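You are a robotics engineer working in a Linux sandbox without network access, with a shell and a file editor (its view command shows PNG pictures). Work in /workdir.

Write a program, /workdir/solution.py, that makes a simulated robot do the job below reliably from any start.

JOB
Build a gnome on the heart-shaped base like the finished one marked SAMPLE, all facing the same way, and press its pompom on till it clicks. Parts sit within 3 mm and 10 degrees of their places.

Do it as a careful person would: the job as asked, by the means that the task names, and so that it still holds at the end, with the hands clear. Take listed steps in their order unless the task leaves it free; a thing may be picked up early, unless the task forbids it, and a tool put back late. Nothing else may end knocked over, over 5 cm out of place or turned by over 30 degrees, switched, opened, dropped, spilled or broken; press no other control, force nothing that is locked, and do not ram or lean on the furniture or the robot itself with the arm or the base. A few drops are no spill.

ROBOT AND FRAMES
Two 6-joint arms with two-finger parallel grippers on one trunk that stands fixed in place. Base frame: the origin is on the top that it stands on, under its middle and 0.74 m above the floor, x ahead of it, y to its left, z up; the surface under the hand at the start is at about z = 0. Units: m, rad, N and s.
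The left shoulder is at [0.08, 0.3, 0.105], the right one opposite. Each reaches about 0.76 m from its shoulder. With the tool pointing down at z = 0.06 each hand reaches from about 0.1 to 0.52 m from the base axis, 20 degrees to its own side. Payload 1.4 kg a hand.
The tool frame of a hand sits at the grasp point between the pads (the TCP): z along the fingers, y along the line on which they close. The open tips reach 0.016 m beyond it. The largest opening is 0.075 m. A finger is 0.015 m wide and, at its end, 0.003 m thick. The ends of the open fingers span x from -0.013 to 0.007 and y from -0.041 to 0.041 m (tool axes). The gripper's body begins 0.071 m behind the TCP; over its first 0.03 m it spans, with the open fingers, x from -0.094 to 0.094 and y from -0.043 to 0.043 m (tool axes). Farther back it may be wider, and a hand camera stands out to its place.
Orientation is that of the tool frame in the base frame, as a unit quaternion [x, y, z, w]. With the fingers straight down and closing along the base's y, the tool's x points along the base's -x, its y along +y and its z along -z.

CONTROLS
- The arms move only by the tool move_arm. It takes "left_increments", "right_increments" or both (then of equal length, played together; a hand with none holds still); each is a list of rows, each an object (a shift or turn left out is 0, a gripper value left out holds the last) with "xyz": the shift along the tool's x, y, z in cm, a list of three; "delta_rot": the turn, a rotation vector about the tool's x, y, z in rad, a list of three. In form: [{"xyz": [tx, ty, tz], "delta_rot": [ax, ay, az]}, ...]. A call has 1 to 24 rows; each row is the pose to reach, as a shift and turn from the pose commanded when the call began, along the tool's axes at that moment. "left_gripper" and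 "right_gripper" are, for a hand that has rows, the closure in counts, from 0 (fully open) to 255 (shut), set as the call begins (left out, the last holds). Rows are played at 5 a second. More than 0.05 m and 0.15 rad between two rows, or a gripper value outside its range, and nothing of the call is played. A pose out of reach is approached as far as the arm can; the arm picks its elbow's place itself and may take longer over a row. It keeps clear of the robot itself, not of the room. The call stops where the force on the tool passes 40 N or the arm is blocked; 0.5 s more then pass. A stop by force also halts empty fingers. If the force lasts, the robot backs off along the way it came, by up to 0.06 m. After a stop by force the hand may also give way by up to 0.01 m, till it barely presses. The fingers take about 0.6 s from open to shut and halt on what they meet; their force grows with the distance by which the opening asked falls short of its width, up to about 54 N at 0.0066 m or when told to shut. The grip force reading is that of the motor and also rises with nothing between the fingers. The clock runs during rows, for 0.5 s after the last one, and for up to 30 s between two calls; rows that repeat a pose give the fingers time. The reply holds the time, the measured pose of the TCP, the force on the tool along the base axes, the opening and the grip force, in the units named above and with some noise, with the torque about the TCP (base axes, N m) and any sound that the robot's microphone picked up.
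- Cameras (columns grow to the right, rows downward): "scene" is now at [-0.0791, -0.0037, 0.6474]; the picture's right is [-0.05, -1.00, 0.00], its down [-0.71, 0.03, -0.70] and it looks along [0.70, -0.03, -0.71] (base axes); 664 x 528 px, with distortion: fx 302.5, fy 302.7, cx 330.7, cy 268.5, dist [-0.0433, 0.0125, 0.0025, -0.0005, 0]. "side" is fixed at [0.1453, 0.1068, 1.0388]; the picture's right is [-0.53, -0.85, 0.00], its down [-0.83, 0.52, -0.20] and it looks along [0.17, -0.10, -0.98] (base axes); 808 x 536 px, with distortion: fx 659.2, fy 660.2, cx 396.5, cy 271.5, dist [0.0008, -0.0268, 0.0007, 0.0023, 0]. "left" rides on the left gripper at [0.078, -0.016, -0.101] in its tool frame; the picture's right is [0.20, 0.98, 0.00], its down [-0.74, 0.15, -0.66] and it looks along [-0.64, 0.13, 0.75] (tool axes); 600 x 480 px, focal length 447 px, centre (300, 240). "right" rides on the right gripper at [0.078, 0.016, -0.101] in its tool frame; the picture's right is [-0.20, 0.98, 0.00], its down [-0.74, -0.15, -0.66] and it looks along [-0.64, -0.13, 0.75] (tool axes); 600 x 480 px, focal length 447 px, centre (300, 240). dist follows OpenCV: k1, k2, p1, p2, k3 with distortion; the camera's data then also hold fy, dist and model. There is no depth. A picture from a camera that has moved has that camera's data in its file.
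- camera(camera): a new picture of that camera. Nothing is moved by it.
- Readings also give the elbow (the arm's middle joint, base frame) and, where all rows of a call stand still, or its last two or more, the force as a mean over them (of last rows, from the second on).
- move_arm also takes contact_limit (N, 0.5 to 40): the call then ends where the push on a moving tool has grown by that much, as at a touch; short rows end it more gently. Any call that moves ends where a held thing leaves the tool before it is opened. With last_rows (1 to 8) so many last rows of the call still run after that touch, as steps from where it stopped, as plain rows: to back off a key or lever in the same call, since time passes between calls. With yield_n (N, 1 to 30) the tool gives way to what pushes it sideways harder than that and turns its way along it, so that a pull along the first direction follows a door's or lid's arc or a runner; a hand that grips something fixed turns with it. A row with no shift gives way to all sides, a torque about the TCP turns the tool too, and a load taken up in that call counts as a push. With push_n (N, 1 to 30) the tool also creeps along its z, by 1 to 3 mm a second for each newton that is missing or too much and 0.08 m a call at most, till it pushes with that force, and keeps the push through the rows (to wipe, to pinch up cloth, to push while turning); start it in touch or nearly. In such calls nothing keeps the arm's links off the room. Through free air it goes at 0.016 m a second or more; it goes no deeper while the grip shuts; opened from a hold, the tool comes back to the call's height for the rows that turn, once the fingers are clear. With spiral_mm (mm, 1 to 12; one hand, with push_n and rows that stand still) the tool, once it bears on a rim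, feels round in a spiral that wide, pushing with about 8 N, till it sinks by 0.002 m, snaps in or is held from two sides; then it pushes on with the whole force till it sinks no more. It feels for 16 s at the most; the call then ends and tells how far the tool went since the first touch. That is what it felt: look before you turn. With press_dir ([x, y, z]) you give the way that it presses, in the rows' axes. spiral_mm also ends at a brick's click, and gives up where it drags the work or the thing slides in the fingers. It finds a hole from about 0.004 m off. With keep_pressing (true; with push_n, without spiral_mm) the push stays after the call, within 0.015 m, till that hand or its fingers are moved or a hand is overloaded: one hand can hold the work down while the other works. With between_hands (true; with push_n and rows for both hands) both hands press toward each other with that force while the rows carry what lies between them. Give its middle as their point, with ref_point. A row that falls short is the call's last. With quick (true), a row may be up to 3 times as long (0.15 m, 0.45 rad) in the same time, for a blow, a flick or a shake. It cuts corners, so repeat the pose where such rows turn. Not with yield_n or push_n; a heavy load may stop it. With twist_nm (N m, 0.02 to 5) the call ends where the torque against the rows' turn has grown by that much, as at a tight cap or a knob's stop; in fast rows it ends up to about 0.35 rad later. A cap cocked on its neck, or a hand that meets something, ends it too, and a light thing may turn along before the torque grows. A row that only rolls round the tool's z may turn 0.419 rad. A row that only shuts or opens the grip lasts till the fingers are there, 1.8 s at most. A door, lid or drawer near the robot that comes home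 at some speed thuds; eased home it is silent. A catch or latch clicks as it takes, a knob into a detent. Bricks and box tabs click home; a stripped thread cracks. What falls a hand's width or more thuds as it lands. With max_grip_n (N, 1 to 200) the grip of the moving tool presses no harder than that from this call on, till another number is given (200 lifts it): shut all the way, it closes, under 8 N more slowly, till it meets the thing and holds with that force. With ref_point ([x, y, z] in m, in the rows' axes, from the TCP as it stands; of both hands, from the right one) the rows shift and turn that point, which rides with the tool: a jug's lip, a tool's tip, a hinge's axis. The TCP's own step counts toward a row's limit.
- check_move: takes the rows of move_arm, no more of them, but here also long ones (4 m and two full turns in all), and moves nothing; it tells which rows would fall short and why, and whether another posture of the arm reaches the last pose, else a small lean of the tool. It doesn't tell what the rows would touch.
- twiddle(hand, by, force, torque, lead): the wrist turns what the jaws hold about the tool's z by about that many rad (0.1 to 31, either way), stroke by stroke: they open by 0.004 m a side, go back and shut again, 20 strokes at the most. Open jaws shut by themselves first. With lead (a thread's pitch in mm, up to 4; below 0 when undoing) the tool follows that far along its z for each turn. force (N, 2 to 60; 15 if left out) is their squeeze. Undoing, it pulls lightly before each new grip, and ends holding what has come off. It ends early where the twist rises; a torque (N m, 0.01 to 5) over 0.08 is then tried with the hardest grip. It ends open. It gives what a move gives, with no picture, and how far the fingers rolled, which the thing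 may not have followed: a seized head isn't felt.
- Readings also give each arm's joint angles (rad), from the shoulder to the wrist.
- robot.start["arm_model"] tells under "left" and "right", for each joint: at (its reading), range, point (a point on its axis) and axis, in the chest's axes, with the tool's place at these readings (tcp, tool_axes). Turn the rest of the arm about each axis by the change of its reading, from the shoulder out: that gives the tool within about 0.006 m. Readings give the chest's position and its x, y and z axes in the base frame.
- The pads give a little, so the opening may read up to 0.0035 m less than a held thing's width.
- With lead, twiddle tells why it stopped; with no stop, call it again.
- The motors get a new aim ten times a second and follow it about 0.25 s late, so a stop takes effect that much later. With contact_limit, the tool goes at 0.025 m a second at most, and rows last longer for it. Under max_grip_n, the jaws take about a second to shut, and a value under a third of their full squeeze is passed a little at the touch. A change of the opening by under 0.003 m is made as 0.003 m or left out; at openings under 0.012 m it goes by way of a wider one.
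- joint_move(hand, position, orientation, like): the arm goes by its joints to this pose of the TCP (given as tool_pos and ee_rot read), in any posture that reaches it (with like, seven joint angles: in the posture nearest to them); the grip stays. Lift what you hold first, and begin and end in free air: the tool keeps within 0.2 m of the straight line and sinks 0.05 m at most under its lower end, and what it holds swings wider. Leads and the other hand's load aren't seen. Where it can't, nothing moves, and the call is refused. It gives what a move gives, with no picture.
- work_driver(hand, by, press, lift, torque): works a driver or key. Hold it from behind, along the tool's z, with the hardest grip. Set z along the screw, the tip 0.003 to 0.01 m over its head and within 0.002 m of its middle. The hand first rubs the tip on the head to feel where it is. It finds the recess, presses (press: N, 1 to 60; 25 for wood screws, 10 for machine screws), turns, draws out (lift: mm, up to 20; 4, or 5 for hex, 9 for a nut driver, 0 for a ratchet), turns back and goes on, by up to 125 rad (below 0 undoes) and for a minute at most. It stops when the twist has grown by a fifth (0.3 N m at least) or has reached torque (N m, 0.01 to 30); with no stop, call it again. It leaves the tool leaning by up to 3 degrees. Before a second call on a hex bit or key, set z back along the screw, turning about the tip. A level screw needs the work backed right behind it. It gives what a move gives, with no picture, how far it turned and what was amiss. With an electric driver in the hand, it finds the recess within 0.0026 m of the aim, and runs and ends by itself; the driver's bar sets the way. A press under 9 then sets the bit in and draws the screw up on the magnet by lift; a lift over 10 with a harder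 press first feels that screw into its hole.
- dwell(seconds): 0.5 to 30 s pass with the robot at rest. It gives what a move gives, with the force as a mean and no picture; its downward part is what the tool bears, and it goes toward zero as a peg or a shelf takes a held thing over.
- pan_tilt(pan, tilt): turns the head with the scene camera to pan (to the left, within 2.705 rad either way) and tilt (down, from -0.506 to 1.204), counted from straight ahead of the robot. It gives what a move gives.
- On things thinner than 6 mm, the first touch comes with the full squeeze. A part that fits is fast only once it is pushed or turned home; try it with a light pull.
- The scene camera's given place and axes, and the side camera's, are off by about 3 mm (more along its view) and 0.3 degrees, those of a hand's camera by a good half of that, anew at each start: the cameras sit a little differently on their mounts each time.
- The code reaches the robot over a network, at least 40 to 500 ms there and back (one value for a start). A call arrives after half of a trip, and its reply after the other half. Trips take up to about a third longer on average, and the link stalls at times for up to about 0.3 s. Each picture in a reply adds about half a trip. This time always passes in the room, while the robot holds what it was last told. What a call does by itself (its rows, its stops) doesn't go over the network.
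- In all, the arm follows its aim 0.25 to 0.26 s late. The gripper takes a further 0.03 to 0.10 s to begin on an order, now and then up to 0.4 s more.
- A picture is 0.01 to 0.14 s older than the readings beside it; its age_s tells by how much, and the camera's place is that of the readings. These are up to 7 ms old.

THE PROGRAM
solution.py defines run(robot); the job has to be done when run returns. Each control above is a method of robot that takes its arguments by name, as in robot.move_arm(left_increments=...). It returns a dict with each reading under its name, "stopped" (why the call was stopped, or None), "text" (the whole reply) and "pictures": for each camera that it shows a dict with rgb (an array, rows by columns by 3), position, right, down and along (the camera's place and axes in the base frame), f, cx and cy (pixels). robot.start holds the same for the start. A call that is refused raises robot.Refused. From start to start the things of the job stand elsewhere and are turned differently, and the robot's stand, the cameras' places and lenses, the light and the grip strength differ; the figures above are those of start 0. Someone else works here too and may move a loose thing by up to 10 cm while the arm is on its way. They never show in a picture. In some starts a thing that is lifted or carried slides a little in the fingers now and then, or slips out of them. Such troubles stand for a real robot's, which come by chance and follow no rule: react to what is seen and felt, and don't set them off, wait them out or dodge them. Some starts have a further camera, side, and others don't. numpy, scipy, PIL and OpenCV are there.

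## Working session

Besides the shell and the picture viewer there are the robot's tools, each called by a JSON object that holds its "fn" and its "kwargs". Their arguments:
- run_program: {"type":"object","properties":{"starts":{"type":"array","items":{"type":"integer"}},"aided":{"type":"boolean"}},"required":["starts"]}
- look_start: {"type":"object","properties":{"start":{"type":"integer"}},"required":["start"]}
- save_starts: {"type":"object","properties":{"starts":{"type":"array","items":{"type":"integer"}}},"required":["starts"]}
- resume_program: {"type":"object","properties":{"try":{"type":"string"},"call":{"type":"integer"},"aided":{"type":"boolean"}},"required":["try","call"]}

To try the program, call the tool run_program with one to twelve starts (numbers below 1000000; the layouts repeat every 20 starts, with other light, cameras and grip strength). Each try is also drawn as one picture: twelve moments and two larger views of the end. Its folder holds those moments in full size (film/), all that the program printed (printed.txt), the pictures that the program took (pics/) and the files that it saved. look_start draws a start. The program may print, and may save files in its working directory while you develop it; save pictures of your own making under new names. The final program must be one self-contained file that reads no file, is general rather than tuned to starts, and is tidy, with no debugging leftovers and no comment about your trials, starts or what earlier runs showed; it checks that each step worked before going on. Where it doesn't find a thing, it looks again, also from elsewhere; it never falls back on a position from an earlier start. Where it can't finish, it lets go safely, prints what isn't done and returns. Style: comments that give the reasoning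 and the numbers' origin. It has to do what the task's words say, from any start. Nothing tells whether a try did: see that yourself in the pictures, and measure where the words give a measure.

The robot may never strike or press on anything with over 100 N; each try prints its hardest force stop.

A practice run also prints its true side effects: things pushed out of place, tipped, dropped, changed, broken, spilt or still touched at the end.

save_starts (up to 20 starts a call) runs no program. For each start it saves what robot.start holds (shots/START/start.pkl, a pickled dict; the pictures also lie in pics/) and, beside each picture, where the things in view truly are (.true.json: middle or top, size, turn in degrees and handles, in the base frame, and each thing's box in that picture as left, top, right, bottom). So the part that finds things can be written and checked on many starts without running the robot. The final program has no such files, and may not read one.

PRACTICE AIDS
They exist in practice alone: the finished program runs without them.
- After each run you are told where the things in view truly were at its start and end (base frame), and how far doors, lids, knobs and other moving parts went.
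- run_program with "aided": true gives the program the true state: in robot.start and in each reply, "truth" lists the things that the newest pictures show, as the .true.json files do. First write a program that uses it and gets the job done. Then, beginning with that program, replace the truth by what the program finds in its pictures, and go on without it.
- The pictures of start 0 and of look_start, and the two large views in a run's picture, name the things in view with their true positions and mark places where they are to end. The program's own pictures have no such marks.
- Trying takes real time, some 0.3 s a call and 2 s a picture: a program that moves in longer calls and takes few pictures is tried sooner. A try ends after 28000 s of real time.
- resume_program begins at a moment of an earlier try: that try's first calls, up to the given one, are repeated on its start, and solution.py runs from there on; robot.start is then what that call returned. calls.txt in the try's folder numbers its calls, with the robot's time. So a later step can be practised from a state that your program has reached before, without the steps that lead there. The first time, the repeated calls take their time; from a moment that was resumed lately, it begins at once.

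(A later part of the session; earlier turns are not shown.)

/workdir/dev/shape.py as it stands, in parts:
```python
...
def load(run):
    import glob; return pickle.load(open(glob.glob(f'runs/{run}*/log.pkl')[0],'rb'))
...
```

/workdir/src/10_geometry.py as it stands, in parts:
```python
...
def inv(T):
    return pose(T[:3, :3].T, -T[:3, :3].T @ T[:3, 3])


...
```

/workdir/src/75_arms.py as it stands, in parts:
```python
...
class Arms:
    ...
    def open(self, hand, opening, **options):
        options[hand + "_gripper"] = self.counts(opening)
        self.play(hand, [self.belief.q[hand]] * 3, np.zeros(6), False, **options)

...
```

View /workdir/runs/065_start233/film.png

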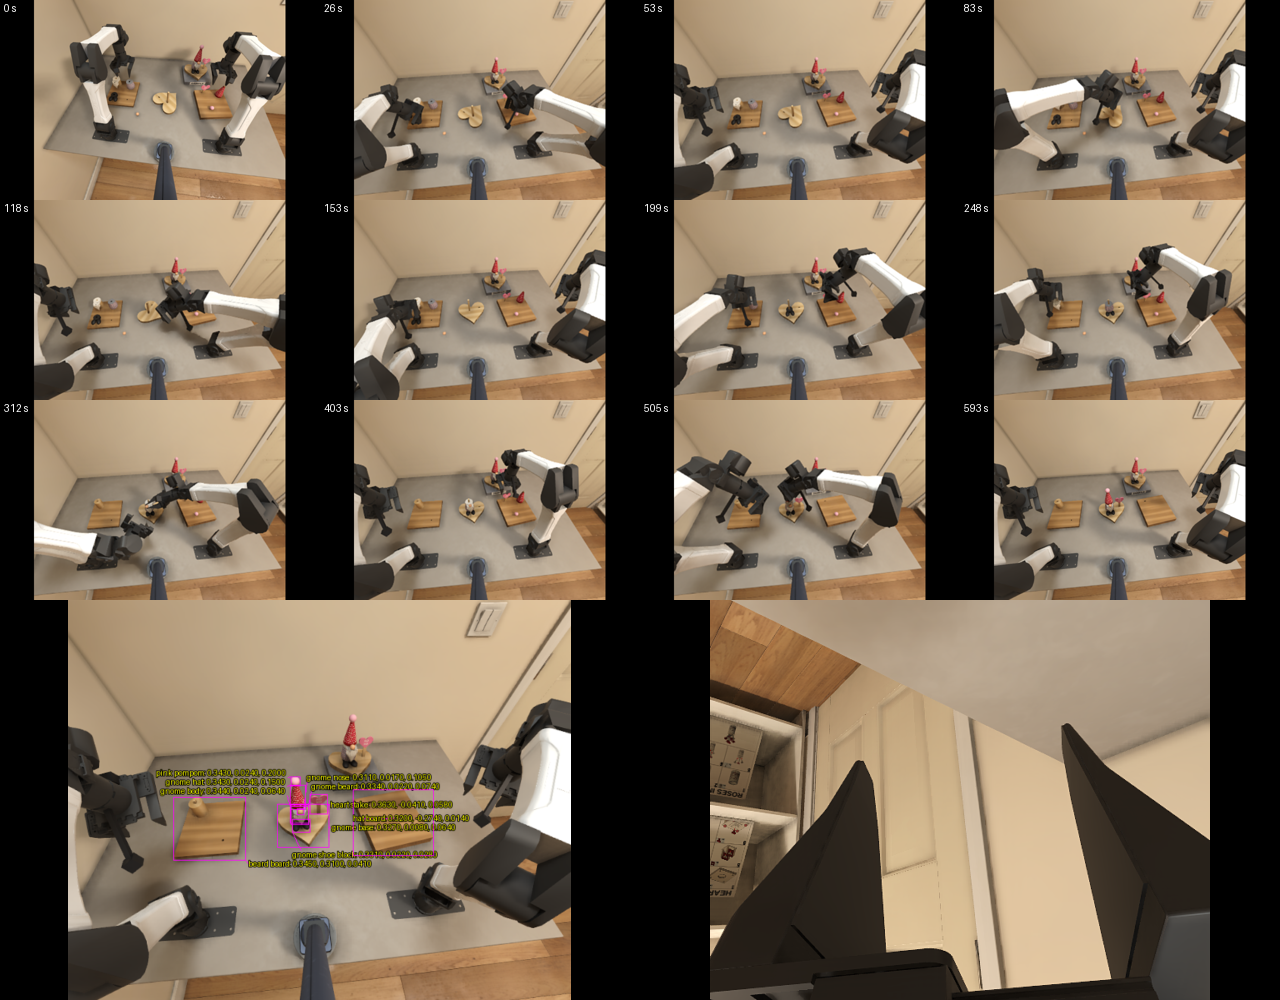

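```bash
cd /workdir; cp /tmp/meas.py dev/meas065.py; cat > dev/t68.py <<'E'
# beard's yaw on the base through a harness run: true / believed
import pickle,glob,sys,re
import numpy as np
def tr(l,n):
    t=l['truth'] or []
    for x in (t.get('things',[]) if isinstance(t,dict) else t):
        if x['name']==n: return x
for pat in sys.argv[1:]:
  for d in sorted(glob.glob(f'runs/{pat}*')):
    try: log=open(d+'/log.txt').read(); D=pickle.load(open(d+'/dbg.pkl','rb'))
    except Exception as e: continue
    o=[]; L=[l for l in D['looks'] if l['cam']!='scene']
    for part in ('beard','nose','stake','hat','pompom'):
        m=re.findall(r'^ *(\d+) +\d+ == set '+part,log,re.M)
        if not m: continue
        n=int(m[-1]); K=[l for l in L if n-3<=l['n']<=n]; t='  ?'
        for l in K:
            a,b=tr(l,'gnome beard'),tr(l,'gnome base')
            if a and b: t='%+3d'%((a['yaw']-b['yaw']+180)%360-180)
        P=K[-1]['poses']
        if 'beard' not in P: continue
        T=np.linalg.inv(P['base'])@P['beard']
        o.append('%s %s/%+.1f'%(part[:2],t,np.degrees(np.arctan2(T[1,0],T[0,0]))))
    if o: print(d[5:].replace('start',''),' | '.join(o))
E
python3 dev/t68.py 039 046 049 050 054 055 062 064; sed -n 1,114p src/40_models.py
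```

```text
039_32 be  +0/+0.3 | no  -2/-0.3 | st  -2/-1.2 | ha  -2/-1.3 | po  -2/-1.3
039_33 be  -1/-0.4 | no  -1/-0.7 | st  -1/-0.9 | ha  -1/-1.1 | po  +0/-1.1
039_34 be  +0/+0.6 | no  +0/+0.3 | st  +1/+0.3 | ha  +1/+0.3 | po  +1/+0.4
039_35 be  +0/+0.2 | no  +1/+0.7 | st  +1/+0.7 | ha  +0/+0.5 | po  +0/+0.5
039_36 be  +0/+0.5 | no  +0/+0.3 | st  +1/+0.5 | ha  +0/+0.6 | po  +1/+0.6
039_38 be  -1/-0.2 | no  -1/-0.3 | st  -1/-0.3 | ha  +0/-0.3 | po  +0/-0.2
039_39 be  +0/-0.2 | no  -1/-0.6 | st  -1/-0.9 | ha  -1/-0.8 | po  -1/-0.8
046_49 be  +0/+0.4 | no  +1/+0.4 | st  +1/+0.5 | ha  +1/+0.5 | po  +0/+0.5
046_51 be  +0/-0.3 | no  +1/+0.3 | st  +1/+0.5 | ha  +1/+0.5 | po  +0/+0.5
046_52 be  -1/-0.0 | no  -1/-0.1 | st  -1/-0.3 | ha  -1/-0.3 | po  -1/-0.3
046_53 be  +0/+0.1 | no  -1/-0.5 | st  -1/-0.6 | ha  -1/-0.7 | po  -1/-0.6
046_54 be  +0/+0.1 | no  +0/+0.0 | st  +0/-0.0 | ha  +0/-0.1 | po  +0/-0.0
046_56 be  +1/+0.1 | no  +0/+0.0 | st  +0/-0.0 | ha  +0/+0.0 | po  +0/-0.0
046_57 be  +0/+0.1 | no  +0/-0.2 | st  +0/-0.2 | ha  +0/-0.2 | po  -1/-0.2
046_58 be  +0/-0.0 | no  +0/+0.1 | st  +0/-0.0 | ha  +0/-0.1 | po  -1/-0.0
046_59 be  +0/-0.2 | no  +3/+2.2 | st  +3/+2.6 | ha  +3/+2.8 | po  +3/+2.8
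049_37 be  +0/+0.0 | no  +0/-0.4 | st  +0/-0.5 | ha  +0/-0.4 | po  +0/-0.4
049_41 be  +0/+0.4 | no  +0/+0.1 | st  +0/+0.1 | ha  +0/+0.0 | po  -1/+0.1
049_50 be  +0/-0.1 | no  +0/-0.2 | st  +0/+0.0 | ha  +0/+0.1 | po  +0/+0.2
049_55 be  +0/+0.0 | no  -1/-0.1 | st  -1/-0.3 | ha  -1/-0.4 | po  -1/-0.4
049_56 be  +0/-0.1 | no  +0/-0.1 | st  +0/-0.4 | ha  +0/-0.5 | po  +0/-0.5
049_60 be  +0/+0.1 | no  +0/-0.2 | st  +0/-0.4 | ha  -1/-0.5 | po  +0/-0.5
049_61 be  -1/-0.5 | no  -1/-0.4 | st  -1/-0.4 | ha  -1/-0.4 | po  -1/-0.4
049_62 be  +1/+0.3 | no  +1/+0.3 | st  +1/+0.3 | ha  +1/+0.1 | po  +0/+0.2
049_63 be  -1/-0.4 | no  -1/-0.6 | st  -1/-0.5 | ha  -1/-0.5 | po  +0/-0.6
049_64 be  +0/+0.1 | no  -1/-0.5 | st  +0/-0.5 | ha  -1/-0.6 | po  +0/-0.6
049_65 be  -1/+0.2 | no  -1/-0.0 | st  -1/-0.1 | ha  -1/-0.1 | po  -1/-0.1
049_66 be  +0/-0.4 | no  +0/-0.5 | st  +0/-0.6 | ha  +0/-0.5 | po  +0/-0.4
050_67 be  -1/-0.6 | no  -1/-0.5 | st  -1/-0.6 | ha  -1/-0.5 | po  -1/-0.6
050_68 be  +0/+0.1 | no  +0/+0.2 | st  +0/+0.2 | ha  +0/+0.6 | po  +0/+0.6
050_70 be  +0/+0.1 | no  +0/+0.0 | st  +0/+0.2 | ha  +0/+0.0 | po  +0/-0.1
054_73 be  +0/+0.1 | no  +0/+0.2 | st  +0/+0.2 | ha  +0/+0.2 | po  +0/+0.3
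054_74 be  +0/+0.6 | no  +0/+0.5 | st  +0/+0.5 | ha  +0/+0.5 | po  +0/+0.5
054_75 be  +0/-0.4 | no  +0/-0.5 | st  +0/-0.3
055_77 ha  +0/+0.4 | po  +0/+0.4
062_80 be  +0/+0.1 | no  +0/-0.1 | st  +0/-0.1 | ha  +0/-0.1 | po  +0/-0.1
062_83 be  +0/-0.2 | no  +0/-0.4 | st  +0/-0.6 | ha  +0/-0.7 | po  -1/-0.7
062_85 be  +0/+0.2 | no  +0/-0.0 | st  +0/-0.1 | ha  +0/-0.1 | po  +0/-0.1
062_93 be  -1/-0.3 | no  +0/-0.4 | st  +0/-0.3 | ha  +0/-0.2 | po  +0/-0.2
062_95 be  +0/-0.2 | no  +0/-0.3 | st  +0/-0.1 | ha  +0/-0.1 | po  +0/-0.0
062_98 be  +0/+0.2 | no  +0/-1.1 | st  +0/-0.2 | ha  +0/-0.2 | po  +0/-0.1
064_48 be  +0/-0.0 | no  +0/+0.1 | st  +0/+0.0 | ha  +0/-0.1 | po  +0/-0.1
064_68 be  +1/+0.4 | no  +3/+0.9 | st  +3/+1.5 | ha  +3/+1.7 | po  +2/+2.3
064_84 be  +0/-0.0 | no  +0/+0.1 | st  +0/-0.1 | ha  +0/-0.1 | po  +1/-0.2
064_88 be  +0/+0.0 | no  +0/-0.0 | st  +0/+0.0 | ha  +0/+0.0 | po  +0/+1.4
# ---------------------------------------------------------------- the kit
# Millimetres, measured on close-ups of the parts. A model stands on its origin
# and faces its -y. Solids that are not drawn only hide and obstruct.

HEART = np.array([[0, 40.3], [0.5, 42.1], [4.9, 49.4], [12.3, 59.7], [22.9, 69.9], [36.2, 76.8], [50.5, 78.4],
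                  [63.9, 74.0], [75.0, 64.7], [82.5, 51.6], [85.0, 36.2], [82.3, 20.4], [75.0, 5.3], [63.9, -9.1],
                  [50.4, -22.7], [36.2, -36.0], [22.9, -48.7], [12.2, -60.3], [4.6, -69.8], [0, -75.7]])
POST, POST_TOP = (-14, 20), 128.3
SLOT = (52, 32)
NOSE_HOLE = (0, -33.5)
BALL_HEIGHT = {"nose": 16.0, "pompom": 11.5}
STRANDS = [(mirrored(half), z) for half, z in (([[20.7, -26.5], [16, -37.5], [5.9, -41.8]], 0.5),
                                               ([[22.7, -31.1], [20.3, -35.4], [6.1, -42.8]], -7.6),
                                               ([[10.2, -34.2], [9.9, -38.9], [3.9, -39.5]], -24),
                                               ([[0.3, -36.1], [0.3, -38.1]], -46.5))]


def plate(bottom):
    return [Mark(level(mirrored(HEART), bottom + 20))] + [
        prism(HEART * [side, 1], bottom, bottom + 20, drawn=False) for side in (1, -1)]


def slab(width, depth, height):
    return [Mark(level(rectangle(width, depth), height)), prism(rectangle(width, depth), 0, height, drawn=False)]


def square_hole(height):
    """The mouths of a part's hole for the post, underneath and on top."""
    return [Mark(level(rectangle(9.65, 9.65), 0), -UP, 0.3), Mark(level(rectangle(9.65, 9.65), height))]


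def toe(side):
    sole = circle(1, corners=24) * [12.5, 19.45] @ rot_z(side * 10 * DEG)[:2, :2].T
    return loft([(sole * size + [side * 15.5, -27], z) for size, z in
                 [(0.8, 0), (1, 3), (0.965, 9), (0.555, 14.1), (0.05, 15.9)]], crease=90 * DEG)


def stake_half(side):
    return Solid([[side * x * 0.32, y, 77.3 + z * 0.315] for x, z in HEART for y in (-2.1, 2.1)], crease=50 * DEG)


MODELS = {
    "base": plate(0) + [Mark(level(rectangle(12.6, 4.85, SLOT), 20)),
                        loft([(rectangle(side, side, POST), z) for side, z in
                              [(8.95, 20), (8.95, POST_TOP - 1.9), (6.95, POST_TOP)]], crease=40 * DEG)],
    "sample": slab(190, 170, 30) + plate(30) + [
        lathe([(30, 50), (30, 140), (13, 242)], POST, drawn=False),
        prism(rectangle(56, 40, (-14, -10)), 50, 148, drawn=False),
        prism(rectangle(55, 6, SLOT), 50, 137, drawn=False)],
    "beard board": slab(190, 200, 15) + [lathe([(21.9, 15), (21.9, 68.8)], (-45, 60)),
                                         prism(rectangle(9, 9, (-45, 60)), 69, 80, drawn=False)],
    "hat board": slab(190, 200, 28),
    "shoes": [lathe([(20, 0), (21, 2.5), (21, 13), (20.1, 16)], crease=50 * DEG), *square_hole(16), toe(1), toe(-1)],
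    "body": [lathe([(25.3, 0), (27.5, 5), (27.9, 11), (27.4, 20), (25.7, 32), (22.2, 55)], crease=50 * DEG),
             *square_hole(55)],
    "beard": [lathe([(22.55, 0), (22.55, 12)]), *square_hole(12),
              prism(mirrored([[20.1, -5], [19.1, -29.6], [8, -42.1]]), 0.05, 8.35),
              Mark(level(circle(3.0, NOSE_HOLE, 16), 8.35)),
              loft(STRANDS[:3], crease=np.pi), loft(STRANDS[2:], crease=np.pi)],
    "nose": [ball(9.5, BALL_HEIGHT["nose"]), lathe([(2, 0), (2.45, 0.8), (2.45, 8)], crease=50 * DEG)],
    "stake": [stake_half(1), stake_half(-1), prism(rectangle(12.1, 4), 0, 66)],
    "hat": [lathe([(22.8, 0), (23.5, 3), (23.2, 7), (22.2, 13), (6.15, 84.1)], crease=40 * DEG),
            lathe([(2.8, 84.1), (2.8, 92.9), (1.8, 93.9)], crease=90 * DEG), square_hole(0)[0]],
    "pompom": [ball(12.46, BALL_HEIGHT["pompom"], -67 * DEG), Mark(level(circle(3.0, corners=16), 0), -UP, 0.4)],
    # Stands in for a fallen part until it is known how that lies.
    "stray": [lathe([(45, 0), (45, 95)])],
}

# Some parts have the same outline after a spin. Only a hole, a peg or the O's of the stake's lettering tell.
PLAIN = {name: MODELS[name][:count] for name, count in dict(body=1, nose=1, stake=3, hat=2, pompom=1).items()}
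TELLS = {name: MODELS[name][len(plain):] for name, plain in PLAIN.items()}
TELLS["stake"] = [Mark([(x, -2.1, z) for x, z in circle(4.4, (4.25, height), 16)], (0, -1, 0), 0.3)
                  for height in (73.6, 87.3)]
SPINS = {"stake": [pose(), standing(0, 0, 0, np.pi)],
         **dict.fromkeys(("body", "hat"), [standing(0, 0, 0, a * DEG) for a in range(-42, 46, 3)]),
         **{name: [pose(pointing(z), height * MM * (UP - z)) for z in directions(900)]
            for name, height in BALL_HEIGHT.items()}}

# Where the kit keeps each part. This is only where to look first.
STOCK = {"shoes": ("beard board", (-45, -35, 15)), "body": ("beard board", (45, 50, 15)),
         "beard": ("beard board", (-45, 60, 69)), "nose": ("beard board", (45, -55, 7.2)),
         "stake": ("hat board", (-45, 75, 3)), "hat": ("hat board", (55, 55, 28)),
         "pompom": ("hat board", (-20, -42, 28))}
FIXTURES = ("beard board", "hat board", "base", "sample")

# Where each part ends, as on the sample.
SEAT = {"shoes": ("base", (*POST, 20)), "body": ("base", (*POST, 36)), "beard": ("base", (*POST, 91)),
        "nose": ("beard", (*NOSE_HOLE, 1.3)), "stake": ("base", (*SLOT, 7)), "hat": ("base", (*POST, 103)),
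        "pompom": ("hat", (0, 0, 85))}
UNTHREADED = {"nose", "stake"}


def offset(millimetres):
    return pose(p=np.array(millimetres) * MM)


# ---------------------------------------------------------------- the hands
# Millimetres in the tool frame, measured with one hand's camera on the other hand.

# Sections of a finger: z, least and greatest x, and its inner and outer face beyond half the opening.
FINGER = np.array([[15, -5.06, 5.71, 0, 2.7], [2.4, -16.66, 5.93, 0, 4.84], [-11.66, -29.16, 5.77, 0.73, 7.44],
                   [-36, -52.2, 5.83, 2.5, 17.5], [-60, -90, 7, 2.5, 28]])
FULL_OPENING = 0.0751
HAND_BODY = [prism(rectangle(115, 130, (-37, 0)), -90, -58, drawn=False),
             lathe([(32, -200), (32, -90)], (-44, 0), drawn=False)]


@lru_cache(64)
def hand_model(opening):
    def section(side, z, low, high, inner, outer):
        return [[x, side * (opening / MM / 2 + y), z] for x in (low, high) for y in (inner, outer)]

    return HAND_BODY + [Solid(section(side, *FINGER[k]) + section(side, *FINGER[k + 1]), k < 2, 100 * DEG)
                        for k in range(4) for side in (1, -1)]
```

```bash
cd /workdir && cat > dev/t69.py <<'E'
import pickle,glob,sys,re
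import numpy as np
def tr(l,n):
    t=l['truth'] or []
    for x in (t.get('things',[]) if isinstance(t,dict) else t):
        if x['name']==n: return x
for pat in sys.argv[1:]:
    d=glob.glob(f'runs/{pat}*')[0]; log=open(d+'/log.txt').read(); D=pickle.load(open(d+'/dbg.pkl','rb'))
    n=int(re.findall(r'^ *(\d+) +\d+ == set nose',log,re.M)[-1]); Y={}
    for l in D['looks']:
        a,b,P=tr(l,'gnome beard'),tr(l,'gnome base'),l['poses']
        if 'beard' in P and 'base' in P:
            T=np.linalg.inv(P['base'])@P['beard']; Y[l['n']]='true %s bel %+.1f base %s'%(a and b and (a['yaw']-b['yaw']),np.degrees(np.arctan2(T[1,0],T[0,0])),b and (b['centre'][:2],b['yaw']))
    print('#',d)
    for line in log.split('\n'):
        if line.strip() and n-22<=int(line.split()[0])<=n:
            k=int(line.split()[0]); s=re.sub(r' +',' ',line)
            print((s[:14]+Y.get(k,'')+' '+' '.join(re.findall(r'beard:\S+|\[nose.*',s)) if 'look' in s else s)[:190])
E
python3 dev/t69.py 046_start59 064_start68; cat src/75_arms.py
```

```text
# runs/046_start59
181 361 move r 5 at [218 110 66] err [ 0.9 0.5 -0.8] F [0.2, 0.1, -1.8] w 17.0 
182 361 look rtrue 0.0 bel -0.2 base ([0.313, -0.039], -90.0) 
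182 361 == CKPT insert nose
183 365 move r 10 at [284 -28 144] err [-0.5 -0.2 -0.8] F [1.0, 2.4, 2.0] w 17.0 [nose xy [ 0.3 -0.4] z 26.4 (entry+19.3) rot [-0.1 -0.2 60.1]]
185 373 move l 27 at [256 103 194] err [-1.2 -0.0 -4.2] F [-1.8, 0.8, -2.1] w 74.5 [nose xy [ 0.8 -0.3] z 26.3 (entry+19.2) rot [-0.1 -0.2 60.0]]
186 373 look rtrue 0.0 bel -0.1 base ([0.313, -0.039], -90.0) beard:0.69/272/2 [nose xy [ 0.3 -0.7] z 26.4 (entry+19.4) rot [ 0.0 0.1 60.4]]
187 373 look ltrue 0.0 bel -0.2 base ([0.313, -0.039], -90.0) beard:0.60/282/3 [nose xy [ 0.4 -0.8] z 26.5 (entry+19.4) rot [-0.2 0.1 60.5]]
188 377 move r 3 at [285 -28 134] err [-0.3 0.1 1.9] F [1.0, 1.6, 1.5] w 17.0 [nose xy [0.3 0.1] z 16.0 (entry+8.9) rot [ 0.1 0.2 59.9]]
189 377 look rtrue 0.0 bel -0.2 base ([0.313, -0.039], -90.0) beard:0.69/261/3 [nose xy [0.0 0.1] z 16.1 (entry+9.1) rot [ 0.2 0.0 59.8]]
190 377 look ltrue 0.0 bel -0.2 base ([0.313, -0.039], -90.0) beard:0.62/280/1 [nose xy [-0.0 0.3] z 16.1 (entry+9.0) rot [ 0.2 0.0 59.8]]
191 380 move r ..+-.. at [285 -28 128] err [ 0.0 0.3 -0.5] F [1.1, -0.2, 1.4] w 17.0 [nose xy [-0.0 0.3] z 10.5 (entry+3.4) rot [ 0.2 0.0 59.8]]
192 380 look rtrue 0.0 bel -0.2 base ([0.313, -0.039], -90.0) beard:0.68/252/1 [nose xy [0.1 0.3] z 10.6 (entry+3.5) rot [ 0.3 0.1 59.8]]
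193 380 look ltrue 0.0 bel -0.2 base ([0.313, -0.039], -90.0) beard:0.57/279/1 [nose xy [0.2 0.1] z 10.7 (entry+3.7) rot [ 0.3 0.1 59.8]]
194 383 move r .+.... at [285 -28 120] err [ 0.0 -0.1 0.3] F [-1.1, -0.2, 1.7] w 17.0 [nose xy [0.4 0.2] z 1.9 (entry-5.2) rot [-1.0 -0.4 59.7]]
195 383 look rtrue 0.0 bel -0.2 base ([0.313, -0.039], -90.0) beard:0.65/238/4 [nose xy [-0.1 0.3] z 2.1 (entry-5.0) rot [-0.8 -0.5 59.6]]
196 383 look ltrue 0.0 bel -0.2 base ([0.313, -0.039], -90.0) beard:0.63/247/1 [nose xy [-0.1 0.2] z 2.1 (entry-5.0) rot [-0.9 -0.6 59.6]]
197 386 move r 1 at [285 -27 118] err [ 0.6 0.5 -0.2] F [1.5, 2.1, 2.7] w 17.0 [nose xy [-0.8 0.1] z -0.3 (entry-7.3) rot [-0.1 -0.1 60.1]]
198 386 look rtrue 0.0 bel -0.1 base ([0.313, -0.039], -90.0) beard:0.65/223/8!0.4 [nose xy [-0.3 0.1] z -0.2 (entry-7.3) rot [-2.6 1.7 59.9]]
199 386 look ltrue 0.0 bel -0.3 base ([0.313, -0.039], -90.0) beard:0.57/236/5 [nose xy [-0.1 -0.3] z 0.1 (entry-7.0) rot [-3.1 1.9 60.1]]
200 389 move r ...... at [285 -28 117] err [-0.3 -0.2 -0.3] F [-0.2, 0.2, -0.3] w 48.1 
201 391 move r 4 at [285 -28 146] err [ 0.3 -0.4 -1.1] F [-0.9, -0.5, -1.6] w 48.1 
202 391 look rtrue 3.0 bel +1.6 base ([0.313, -0.039], -90.0) beard:0.69/257/8!0.4
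203 391 look ltrue 3.0 bel +2.2 base ([0.313, -0.039], -90.0) beard:0.54/225/6
203 391 == set nose
203 391 == CKPT fetch stake
203 391 == take stake right cost 0.1 w 54 az 0 pitch 12 (world pitch 12) turn 0.0
# runs/064_start68
180 330 look ltrue 1.0 bel +0.5 base ([0.256, -0.035], -112.0) beard:0.71/256/2 [nose xy [-0.8 0.8] z 14.9 (entry+7.8) rot [ -0.2 -0.4 105.2]]
181 330 look rtrue 1.0 bel +0.6 base ([0.256, -0.035], -112.0) beard:0.59/268/2 [nose xy [-0.8 0.7] z 14.9 (entry+7.8) rot [ -0.3 -0.4 105.1]]
182 333 move l .+..-. at [245 -15 130] err [-0.0 0.2 -0.6] F [-0.6, 0.5, 0.0] w 17.0 [nose xy [ 0.4 -0.4] z 10.7 (entry+3.6) rot [ -0.7 0.5 104.8]]
183 334 move l .....- at [245 -14 130] err [-0.1 0.4 -0.0] F [-0.1, -0.1, -0.5] w 17.0 [nose xy [-0.8 -0.3] z 10.6 (entry+3.5) rot [ -0.2 0.7 104.3]]
184 336 move l +...++ at [246 -15 130] err [0.5 0.3 0.1] F [0.4, 1.0, 0.0] w 17.0 [nose xy [-0.7 0.5] z 11.0 (entry+3.9) rot [ 0.1 0.3 105.7]]
185 337 move l ....-. at [246 -15 130] err [ 1.0 -0.1 0.3] F [1.1, -1.4, 2.3] w 17.0 [nose xy [-0.0 0.8] z 11.2 (entry+4.1) rot [ 0.0 0.1 105.6]]
186 338 move l ....-- at [246 -15 130] err [0.5 0.2 0.1] F [0.4, 0.3, 0.3] w 17.0 [nose xy [-0.4 0.7] z 11.1 (entry+4.1) rot [ 0.4 0.3 104.8]]
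187 340 move l ....-. at [245 -16 130] err [-0.4 -0.4 -0.1] F [-0.3, 2.7, -0.7] w 17.0 [nose xy [ 0.8 -0.0] z 10.9 (entry+3.9) rot [ -0.0 0.3 104.6]]
188 341 move l .-..+- at [245 -15 131] err [ 0.6 0.3 -0.0] F [0.6, -1.1, -0.2] w 17.0 [nose xy [-0.2 0.5] z 11.3 (entry+4.3) rot [ 0.5 0.4 104.2]]
189 342 move l ....-. at [245 -16 130] err [-0.6 -0.4 -0.1] F [0.8, -0.9, 0.7] w 17.0 [nose xy [ 0.7 -0.1] z 11.2 (entry+4.1) rot [ 0.1 0.4 104.1]]
190 343 move l -..... at [245 -16 130] err [ 0.6 0.6 -0.2] F [-0.6, 0.2, -1.1] w 17.0 [nose xy [ 0.3 -0.1] z 10.9 (entry+3.9) rot [ 0.1 0.5 104.1]]
191 343 look ltrue 1.0 bel +0.6 base ([0.256, -0.035], -112.0) beard:0.69/239/1 [nose xy [ 0.5 -0.1] z 11.2 (entry+4.2) rot [ 0.3 0.3 104.0]]
192 343 look rtrue 1.0 bel +0.6 base ([0.256, -0.035], -112.0) beard:0.56/246/1 [nose xy [ 0.5 -0.1] z 11.2 (entry+4.2) rot [ 0.2 0.3 104.0]]
193 347 move l .+.... at [245 -16 122] err [-0.7 -0.6 0.9] F [-0.7, 1.3, 0.4] w 17.0 [nose xy [0.2 0.3] z 2.4 (entry-4.6) rot [ 0.3 2.0 104.0]]
194 347 look ltrue 1.0 bel +0.6 base ([0.256, -0.035], -112.0) beard:0.68/227/1 [nose xy [ 0.4 -0.0] z 2.3 (entry-4.8) rot [ 0.6 1.7 104.1]]
195 347 look rtrue 1.0 bel +0.6 base ([0.256, -0.035], -112.0) beard:0.58/229/0 [nose xy [ 0.4 -0.0] z 2.3 (entry-4.8) rot [ 0.6 1.7 104.0]]
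196 349 move l 1 at [245 -16 119] err [-0.4 -0.9 -0.1] F [1.9, -3.3, -0.7] w 17.0 [nose xy [ 1.1 -0.2] z -0.2 (entry-7.2) rot [ 0.1 -0.0 104.8]]
197 349 look ltrue 3.0 bel +0.7 base ([0.256, -0.035], -112.0) beard:0.68/219/5 [nose xy [ 1.0 -0.2] z -0.3 (entry-7.4) rot [ 0.2 -0.1 104.4]]
198 349 look rtrue 3.0 bel +0.7 base ([0.256, -0.035], -112.0) beard:0.54/235/2 [nose xy [ 0.9 -0.3] z -0.3 (entry-7.3) rot [ 0.2 -0.0 104.4]]
199 353 move l ...... at [245 -16 119] err [ 0.1 0.1 -0.1] F [-0.1, 0.3, -1.2] w 48.1 
200 355 move l 4 at [244 -16 148] err [ 0.1 0.1 -0.9] F [-0.5, 0.6, -2.2] w 48.1 
201 355 look ltrue 3.0 bel +0.9 base ([0.256, -0.035], -112.0) beard:0.67/243/3
202 355 look rtrue 3.0 bel +0.9 base ([0.256, -0.035], -112.0) beard:0.56/253/1
202 355 == set nose
202 355 == CKPT fetch stake
202 355 == take stake right cost 0.1 w 54 az 0 pitch 12 (world pitch 12) turn 0.0
# ---------------------------------------------------------------- moving

# Newton metres for each radian that a joint is off its command, as the wrist's force reading shows.
STIFFNESS = np.array([80, 80, 80, 40, 10, 10])


class Trouble(Exception):
    """A step did not work. The things are looked over again before the next try."""


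class Lag:
    """How far each joint stays behind its command: by its sag, and by its friction in the way it last went.

    Both grow with the lever of the weight on the joint; the numbers are fitted to the joints' readings.
    A small Kalman filter per joint follows the rest: an offset that wanders, and a factor on the friction.
    """

    FRICTION = np.array([3.7, 3, 10, 6.8, 4.7, 6.3]) * 1e-3
    FRICTION_PER_LEVER = np.array([0, 39, 0, 22, 105, 0]) * 1e-3
    SAG_PER_LEVER = np.array([0, -9.5, -7, -45, -65, 0]) * 1e-3
    WANDER = np.array([2, 2.5, 3.5, 4, 2.5, 2.5]) * 1e-3

    def __init__(self, hand):
        self.hand, self.way, self.values = hand, np.zeros(6), np.c_[np.zeros(6), np.ones(6)]
        self.P = np.array([np.diag([wander, 0.15]) ** 2 for wander in self.WANDER])

    def friction(self, q):
        return self.FRICTION + self.FRICTION_PER_LEVER * abs(weight_levers(self.hand, q))

    def rates(self, q):
        return np.c_[np.ones(6), self.way * self.friction(q)]

    def lead(self, q):
        return self.SAG_PER_LEVER * weight_levers(self.hand, q) + (self.rates(q) * self.values).sum(1)

    def turn(self, q, step):
        """A joint that turns back has to cross its friction; the command does that at three times the pace."""
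        self.way = (self.way + 3 * step / self.friction(q)).clip(-1, 1)

    def learn(self, q, miss, went):
        self.P[:, 0, 0] += self.WANDER ** 2 * min(1, 0.12 + 4 * norm(went))
        PH = np.einsum("jab,jb->ja", self.P, self.rates(q)) * (abs(self.way) > 0.9)[:, None]
        # Each move lands some 3.5 mrad off by chance.
        gain = PH / ((PH * self.rates(q)).sum(1) + 0.0035 ** 2)[:, None]
        # A joint that has not stirred was short by more than it shows.
        miss = miss + 0.003 * self.way * (abs(went) < 0.001)
        self.values = (self.values + gain * miss.clip(-0.015, 0.015)[:, None]).clip([-0.03, 0.5], [0.03, 1.8])
        self.P = self.P - gain[:, :, None] * PH[:, None, :]


class Arms:
    """Moves the arms through joint postures, and tells the belief what they read.

    `goal` is the posture meant. `command` runs ahead of it by the lag; rows count from there.
    """

    def __init__(self, robot, belief):
        self.robot, self.belief, self.reply = robot, belief, robot.start
        self.goal, self.command = dict(belief.q), dict(belief.q)
        self.lag, self.clicked = {hand: Lag(hand) for hand in SIDE}, False

    def call(self, hand, commands, options):
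        back = inv(forward(hand, self.command[hand]))
        rows = [{"xyz": (100 * row[:3, 3]).tolist(), "delta_rot": turn_of(row[:3, :3]).tolist()}
                for row in (back @ forward(hand, q) for q in commands)]
        self.reply = self.robot.move_arm(**{hand + "_increments": rows}, **options)
        self.command[hand], self.belief.opening[hand] = commands[-1], self.reply[hand + "_gripper_width"]
        self.clicked |= any(sound in str(self.reply.get("heard")) for sound in ("snap", "click"))
        # An arm at rest creeps toward its command, by millimetres in a minute.
        self.belief.moved(OTHER[hand], [read_joints(self.reply, OTHER[hand])])
        return read_joints(self.reply, hand)

    def play(self, hand, postures, way=None, free=True, **options):
        """Go through postures and come to rest. What a `free` tool then misses by is due to the lag.

        `way` says which way each joint is to push; at 0 its friction holds it.
        """
        lag, start, commands = self.lag[hand], self.belief.q[hand], [self.command[hand]]
        for q in [*postures, postures[-1]]:
            lag.turn(q, q - self.goal[hand])
            self.goal[hand], lag.way = q, lag.way if way is None else way
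            # A row may be 0.05 m and 0.15 rad long.
            step = twist_to(forward(hand, q + lag.lead(q)), forward(hand, commands[-1]))
            count = 1 + int(max(norm(step[:3]) / 0.045, norm(step[3:]) / 0.135))
            commands += list(np.linspace(commands[-1], q + lag.lead(q), count + 1)[1:])
        for first in range(1, len(commands), 24):
            q = self.call(hand, commands[first:first + 24], options)
            if self.reply["stopped"]:
                # After a stop the robot counts from where the arm is.
                self.give_up(hand, q, q, f"was stopped: {self.reply['stopped']}")
            if "out of reach" in self.reply["text"]:
                # A hand that carries something has the right of way; otherwise its own aim is given up.
                if "other arm" in self.reply["text"] and self.belief.held(hand):
                    self.belief.barred.append((OTHER[hand], self.belief.q[OTHER[hand]]))
                else:
                    self.belief.barred.append((hand, postures[-1]))
                # The robot then counts from the nearest pose that it could command.
                self.give_up(hand, q, q + lag.lead(q), "can't reach its aim")
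            if free and self.is_held_up(hand, q):
                q = self.call(hand, commands[first - 1:first + 24][-2::-1], {})
                self.give_up(hand, q, self.command[hand], "met something")
        self.belief.moved(hand, np.array(postures) + q - postures[-1])
        if free:
            lag.learn(q, self.goal[hand] - q, q - start)
            self.goal[hand] = q

    def is_held_up(self, hand, q):
        """Whether an arm is farther from its command than a wrongly reckoned lag, of 0.03 rad at most, leaves it."""
        meant = self.command[hand] - self.lag[hand].lead(q)
        miss = twist_to(forward(hand, q), forward(hand, meant))
        return abs(q - meant).max() > 0.06 and abs(miss / sigmas(15, 4)).max() > 1

    def give_up(self, hand, q, command, why):
        self.belief.moved(hand, [q])
        self.goal[hand], self.command[hand] = q, command
        self.lag[hand].way = np.zeros(6)
        self.lag[hand].P[:, 0, 0] += 0.005 ** 2
        raise Trouble(f"the {hand} arm {why}")

    def eased(self, hand, start, end, pace=0.04):
        """Rows along a straight line in joint space, starting and ending slowly."""
        poses = [forward(hand, q) for q in np.linspace(start, end, 9)]
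        steps = 8 * np.array([twist_to(b, a) for a, b in zip(poses, poses[1:])])
        count = 1 + int(np.pi / 2 * max(norm(steps[:, :3], 1).max() / pace, norm(steps[:, 3:], 1).max() / (2.6 * pace)))
        return [start + (end - start) * (1 - np.cos(np.pi * (k + 1) / count)) / 2 for k in range(count)]

    def travel(self, hand, goal, opening=None, wanted=0.012):
        """Go to a posture by a way that is clear of everything; False if there is none."""
        way = Room(self.belief, hand, opening).route(goal, wanted)
        if way is None:
            return False
        rows = []
        for q in way:
            rows += self.eased(hand, rows[-1] if rows else self.belief.q[hand], q)
        self.play(hand, rows, **({} if opening is None else {hand + "_gripper": self.counts(opening)}))
        return True

    def go(self, hand, q, opening=None, then=()):
        """Travel to a posture. The other arm is parked if it is in the way of that or of the postures `then`."""
        belief, other = self.belief, OTHER[hand]
        room = min(Room(belief, other, other_q=later).clearance([belief.q[other]])[0] for later in (q, *then))
        if room < 0.015 or not self.travel(hand, q, opening):
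            self.travel(other, parked(other))
            if not (self.travel(hand, q, opening) or self.travel(hand, q, opening, wanted=0.004)):
                belief.barred.append((hand, q))
                raise Trouble(f"the {hand} arm has no clear way")

    def is_parked(self, hand):
        return abs(self.belief.q[hand] - parked(hand)).max() < 0.05

    def park(self, hand):
        if not self.is_parked(hand):
            self.go(hand, parked(hand))

    def meet(self, holder, posture, T, opening):
        """Bring one arm to a posture, and then the other hand to a pose that is given in the first one's tool frame."""
        hand = OTHER[holder]
        self.park(hand)
        self.go(holder, posture)
        if not self.travel(hand, self.belief.joints_for(hand, self.belief.pose(holder) @ T), opening):
            self.belief.barred.append((holder, posture))
            raise Trouble(f"the {hand} hand has no clear way to the {holder} one")

    def follow(self, hand, poses, free=True):
        """Take the tool through true poses."""
        postures = [self.belief.joints_for(hand, T) for T in poses]
        self.play(hand, [q.clip(JOINT_MIN + 0.015, JOINT_MAX - 0.015) for q in postures], free=free)

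    def glide(self, hand, T, pace=0.01, free=True):
        """Take the tool in a straight line from its goal to a pose."""
        start = self.belief.tool_at(hand, self.goal[hand])
        twist = twist_to(T, start)
        count = 1 + int(max(norm(twist[:3]), 0.1 * norm(twist[3:])) / pace)
        self.follow(hand, [nudged(start, twist * (k + 1) / count) for k in range(count)], free)

    def shift(self, hand, way, pace=0.01):
        self.glide(hand, shifted(self.belief.tool_at(hand, self.goal[hand]), way), pace)

    def rise(self, hand, height, pace=0.01):
        self.shift(hand, height * UP, pace)

    def nudge(self, hand, step, free=True):
        """Turn some joints a little. The others are left to their friction, which holds them dead still."""
        count = 1 + int(abs(step).max() / 0.008)
        self.play(hand, [self.belief.q[hand] + step * (k + 1) / count for k in range(count)], np.sign(step), free)

    def settle(self, hand, frame, target, gauge, tries=10):
        """Bring the tool, or the part that it holds, so near a pose that `gauge` times its miss is within 1.

        Each joint that turns lands a few mrad off, so only those turn that are needed and scatter least.
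        """
        belief, friction = self.belief, self.lag[hand].friction(self.belief.q[hand])
        # The more friction a joint has, the farther it jumps when it breaks loose.
        scatter = friction / friction.mean()
        for attempt in range(tries + 1):
            miss = gauge @ twist_to(target, belief.pose(frame))
            if abs(miss).max() < 1 or attempt == tries:
                return abs(miss).max() < 1
            rates, options = gauge @ belief.joint_effects(hand, frame), []
            for chosen in product((0, 1), repeat=6):
                step = np.linalg.lstsq(rates * chosen, miss, rcond=1e-9)[0] * chosen
                if abs(miss - rates @ step).max() < 0.75 and abs(step).max() < 0.2:
                    options.append((norm(rates * chosen * scatter) + 30 * norm(step), chosen, step))
            if not options:
                return False
            self.nudge(hand, min(options)[2])

    def bear(self, hand, frame, start, force):
        """Push down from the posture `start`, through the origin of a held part, with a force in newtons.

        A soft joint gives way by its torque over its stiffness. Commanding just that keeps the push upright.
        """
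        torques = -force * self.belief.joint_effects(hand, frame)[2]
        rows = np.linspace(self.goal[hand], start + torques / STIFFNESS, 4)[1:]
        self.play(hand, rows, np.clip(torques / 0.3, -1, 1), free=False)

    @staticmethod
    def counts(opening):
        return int(np.clip(round(255 * (1 - opening / FULL_OPENING)), 0, 255))

    def open(self, hand, opening, **options):
        options[hand + "_gripper"] = self.counts(opening)
        self.play(hand, [self.belief.q[hand]] * 3, np.zeros(6), False, **options)

    def shut(self, hand, force):
        """Shut the jaws, which takes them up to 2 s, and give the width between them."""
        self.play(hand, [self.belief.q[hand]] * 8, np.zeros(6), False, max_grip_n=force, **{hand + "_gripper": 255})
        return self.belief.opening[hand]
```

```bash
cd /workdir && sed -n 1,182p src/80_plans.py
```

```text
# ---------------------------------------------------------------- grips
# A grip is a pose of the tool in the part's frame, with the width between the jaws.

Grip = namedtuple("Grip", "cost pose width")
ALL_ROUND = range(0, 360, 15)
BALL_PAD = (0.5, 0, 11.5)


def grips(width, heights, azimuths, pitches, pad=(0, 0, 9), axis=(0, 0)):
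    """Grips to set a part with. The jaws close level on its axis; the fingers come from an azimuth
    (0 is from its front) and lean by a pitch, in degrees. The first azimuth and pitch are the best."""
    found = []
    for (height, azimuth), pitch in product(np.broadcast(heights, azimuths), pitches):
        R = attitude((90 + azimuth) * DEG, pitch * DEG)
        cost = abs(pitch - pitches[0]) / 30 + (abs(azimuth) / 25 if len(azimuths) < 12 else 0)
        found.append(Grip(cost, pose(R, (np.array([*axis, height]) - R @ pad) * MM), width * MM))
    return found


# Height above its seat at which a part meets its post, pin or hole; how far off it may then be along its own
# x and y, by the play and chamfer of the fit; the grips to set it with, which lean so that the post passes the gripper.
Handling = namedtuple("Handling", "entry play grips")
HANDLING = {
    # Coming in aslant, a finger has to pass over a toe, so those grips are higher.
    "shoes": Handling((POST_TOP - 20) * MM, (1.3 * MM,) * 2,
                      grips(42, (13, 13, 13, 16.5, 16.5, 19.5, 19.5), (0, 10, -10, 20, -20, 30, -30),
                            (50, 43, 36, 28, 20))),
    "body": Handling((POST_TOP - 36) * MM, (1.3 * MM,) * 2, grips(55, 20, ALL_ROUND, (42, 50, 35))),
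    "beard": Handling((POST_TOP - 91) * MM, (1.3 * MM,) * 2, grips(45.1, 11.4, (0, 8, -8, 15, -15), (36, 43, 28, 50))),
    "nose": Handling(7.05 * MM, (0.75 * MM,) * 2, grips(19, 16, ALL_ROUND, (30, 38, 22, 46), BALL_PAD)),
    "stake": Handling(13 * MM, (0.45 * MM, 0.5 * MM), grips(54.2, 89, (0,), (12, 20, 5, 28, 36, 44))),
    "hat": Handling((POST_TOP - 103) * MM, (1.3 * MM,) * 2, grips(44.5, 13, ALL_ROUND, (46, 53, 40))),
    "pompom": Handling(8.9 * MM, (0.75 * MM,) * 2, grips(24.9, 11.5, ALL_ROUND, (42, 50, 34, 58), BALL_PAD)),
}
POST_GRIPS = grips(9, 118, (0, 90, 180, 270) * 3, (36, 28, 44, 52), axis=POST)[:16]
# Once the hat is on, the gripper has room at the stake only from the side, pinching the heart's outer lobe.
LOBE_GRIPS = grips(4.2, 89, (90,), (30, 22, 38, 14, 46), axis=(17, 0))
# The stake's heart stands 16 mm from the gnome, so the jaws open only this much wider than their grip there.
BESIDE_GNOME = 0.011

# A step of handling. `away` is the way from the grip to where the hand comes from, along the part's axes.
# `turn` is that of the part on its seat, or of the base; `meeting` the posture of a hand that hands over.
Plan = namedtuple("Plan", "cost hand grip opening away turn meeting", defaults=(UP, None, None))

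# A part is carried, and an empty hand comes in, this far above where it would touch.
HEADROOM = 0.02
LIFT = 0.04


def opening_for(width, spare=0.03):
    return min(FULL_OPENING, width + spare)


def tool_for(belief, name, plan, back=0.0):
    """The tool's pose for a plan's grip, or so far back on the way to it."""
    T = belief.pose(name)
    return shifted(T @ plan.grip.pose, T[:3, :3] @ plan.away * back)


def seat_of(belief, name, turn=0.0):
    parent, spot = SEAT[name]
    return belief.pose(parent) @ offset(spot) @ standing(0, 0, 0, turn)


def column(belief, hand, T, heights):
    """Postures for a pose of the tool raised by each of the heights, or None if one is out of reach."""
    postures = [belief.joints_for(hand, shifted(T, height * UP), 0.05) for height in heights]
    return None if any(q is None for q in postures) else postures


def headroom(belief, hand):
    """How far a tool can go straight up toward a height of 0.24 m, within its reach and clear of the robot."""
    room, T = Room(belief, hand, touching=belief.things()), belief.pose(hand)
    needed, height = min(0.01, room.clearance([belief.q[hand]])[0] - 0.002), 0
    for higher in np.arange(0.01, 0.24 - T[2, 3], 0.01):
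        postures = column(belief, hand, T, [higher])
        if postures and room.clearance(postures)[0] < needed:
            break
        height = higher if postures else height
    return height


def strain(postures, clearance):
    """Cost of postures that come near a limit of the joints or near anything else."""
    postures = np.array(postures)
    spare = np.minimum(postures - JOINT_MIN, JOINT_MAX - postures).min()
    return max(0, 1 - spare / 0.25) + 0.6 * abs(postures[:, 4] - np.pi / 2).max() + max(0, 1 - clearance / 0.008)


def lowest_release(room, T, entry):
    """How far above its seat the hand has to let a part go, for the post not to meet the gripper; or None."""
    for height in np.arange(0, min(0.036, entry / 3), 0.004):
        postures = column(room.belief, room.hand, T, [height])
        if postures and room.clearance(postures)[0] > (0.004 if height else 0.0008):
            return height
    return None


class Setting:
    """The ways in which one hand can set a part in its place."""

    def __init__(self, belief, name, hand):
        alone = belief.supposing({name: seat_of(belief, name)}, {OTHER[hand]: parked(OTHER[hand])})
        self.room, self.name, self.costs = Room(alone, hand, HANDLING[name].grips[0].width + 0.002, [name]), name, {}

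    def cost(self, T):
        room, (entry, play, _) = self.room, HANDLING[self.name]
        # The hand comes from the gnome's front half, so that it doesn't hide the nose's hole behind the post.
        if self.name == "nose" and T[:3, 2] @ seat_of(room.belief, "nose")[:3, 1] < 0.2:
            return np.inf
        postures = column(room.belief, room.hand, T, (entry / 2, entry + HEADROOM))
        drop = lowest_release(room, T, entry) if postures else None
        if drop is None:
            return np.inf
        # A far-stretched arm has the most friction in its joints, and so is the hardest to place finely.
        stretch = (max(0, norm((T[:3, 3] - arm_foot(room.hand))[:2]) - 0.38) / 0.1) ** 2 * MM / min(play)
        return drop / 0.025 + stretch + strain(postures, room.clearance(postures).min())

    def best(self, grip):
        """Cost and turn of the part for a grip."""
        belief, name, ways = self.room.belief, self.name, []
        # Body and hat look alike all round. They keep the front that the kit gave them, unless a fall makes that hard.
        turns = ALL_ROUND if name in BALL_HEIGHT else ALL_ROUND[::6] if name in set(ROUND) & belief.fallen else [0]
        for turn in np.array(turns) * DEG:
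            T = seat_of(belief, name, turn) @ grip.pose
            key = tuple(T.round(5).flat)
            if key not in self.costs:
                self.costs[key] = self.cost(T)
            ways.append((grip.cost + self.costs[key] + (turn != 0 and name not in BALL_HEIGHT), turn))
        return min(ways)


def taking_cost(room, name, grip, away, graze=0.0):
    """Cost of closing a grip on a part where it lies and lifting it. At its aim, the hand may overlap by `graze`."""
    belief, T = room.belief, room.belief.pose(name)
    shifts = [T[:3, :3] @ away * back for back in (0, HEADROOM, LIFT)] + [LIFT * UP]
    postures = [belief.joints_for(room.hand, shifted(T @ grip.pose, shift), 0.05) for shift in shifts]
    clearance = 0 if any(q is None for q in postures) else (room.clearance(postures[:3]) + [graze, 0, 0]).min()
    return strain(postures, clearance) if clearance > 0.0012 else np.inf


def grip_held(belief, name):
    """The grip by which a part is held. Its cost is infinite unless it is near one to set the part with."""
    T, listed = inv(belief.local[name]), HANDLING[name].grips
    miss, cost = min((abs(twist_to(T, grip.pose) / sigmas(8, 14)).max(), grip.cost) for grip in listed)
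    return Grip(cost if miss < 1 else np.inf, T, belief.width(belief.parent[name]))


def ranked(plans):
    return sorted((plan for plan in plans if plan.cost < np.inf), key=lambda plan: plan.cost)


def cheapest(plans):
    return next(iter(ranked(plans)), None)


def plan_for(belief, name):
    """The best hand and grip that take a part from where it is and set it in its place, or None."""
    holder, plans = belief.root(name), []
    for hand in [holder] if holder else SIDE:
        setting, opening = Setting(belief, name, hand), opening_for(HANDLING[name].grips[0].width)
        taking = Room(belief.supposing(postures={OTHER[hand]: parked(OTHER[hand])}), hand, opening)
        for grip in [grip_held(belief, name)] if holder else HANDLING[name].grips:
            cost = 0 if holder else taking_cost(taking, name, grip, UP)
            if cost + grip.cost < np.inf:
                more, turn = setting.best(grip)
                plans.append(Plan(cost + more, hand, grip, opening, UP, turn))
    return cheapest(plans)


def ways_to_end(belief, name):
    """A plan for each hand and grip that could set a part, however it came by it."""
    plans = []
    for hand in SIDE:
        setting = Setting(belief, name, hand)
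        for grip in HANDLING[name].grips:
            cost, turn = setting.best(grip)
            plans.append(Plan(cost, hand, grip, opening_for(grip.width, SNUG), -grip.pose[:3, 2], turn))
    return ranked(plans)


def plan_straightening(belief):
```

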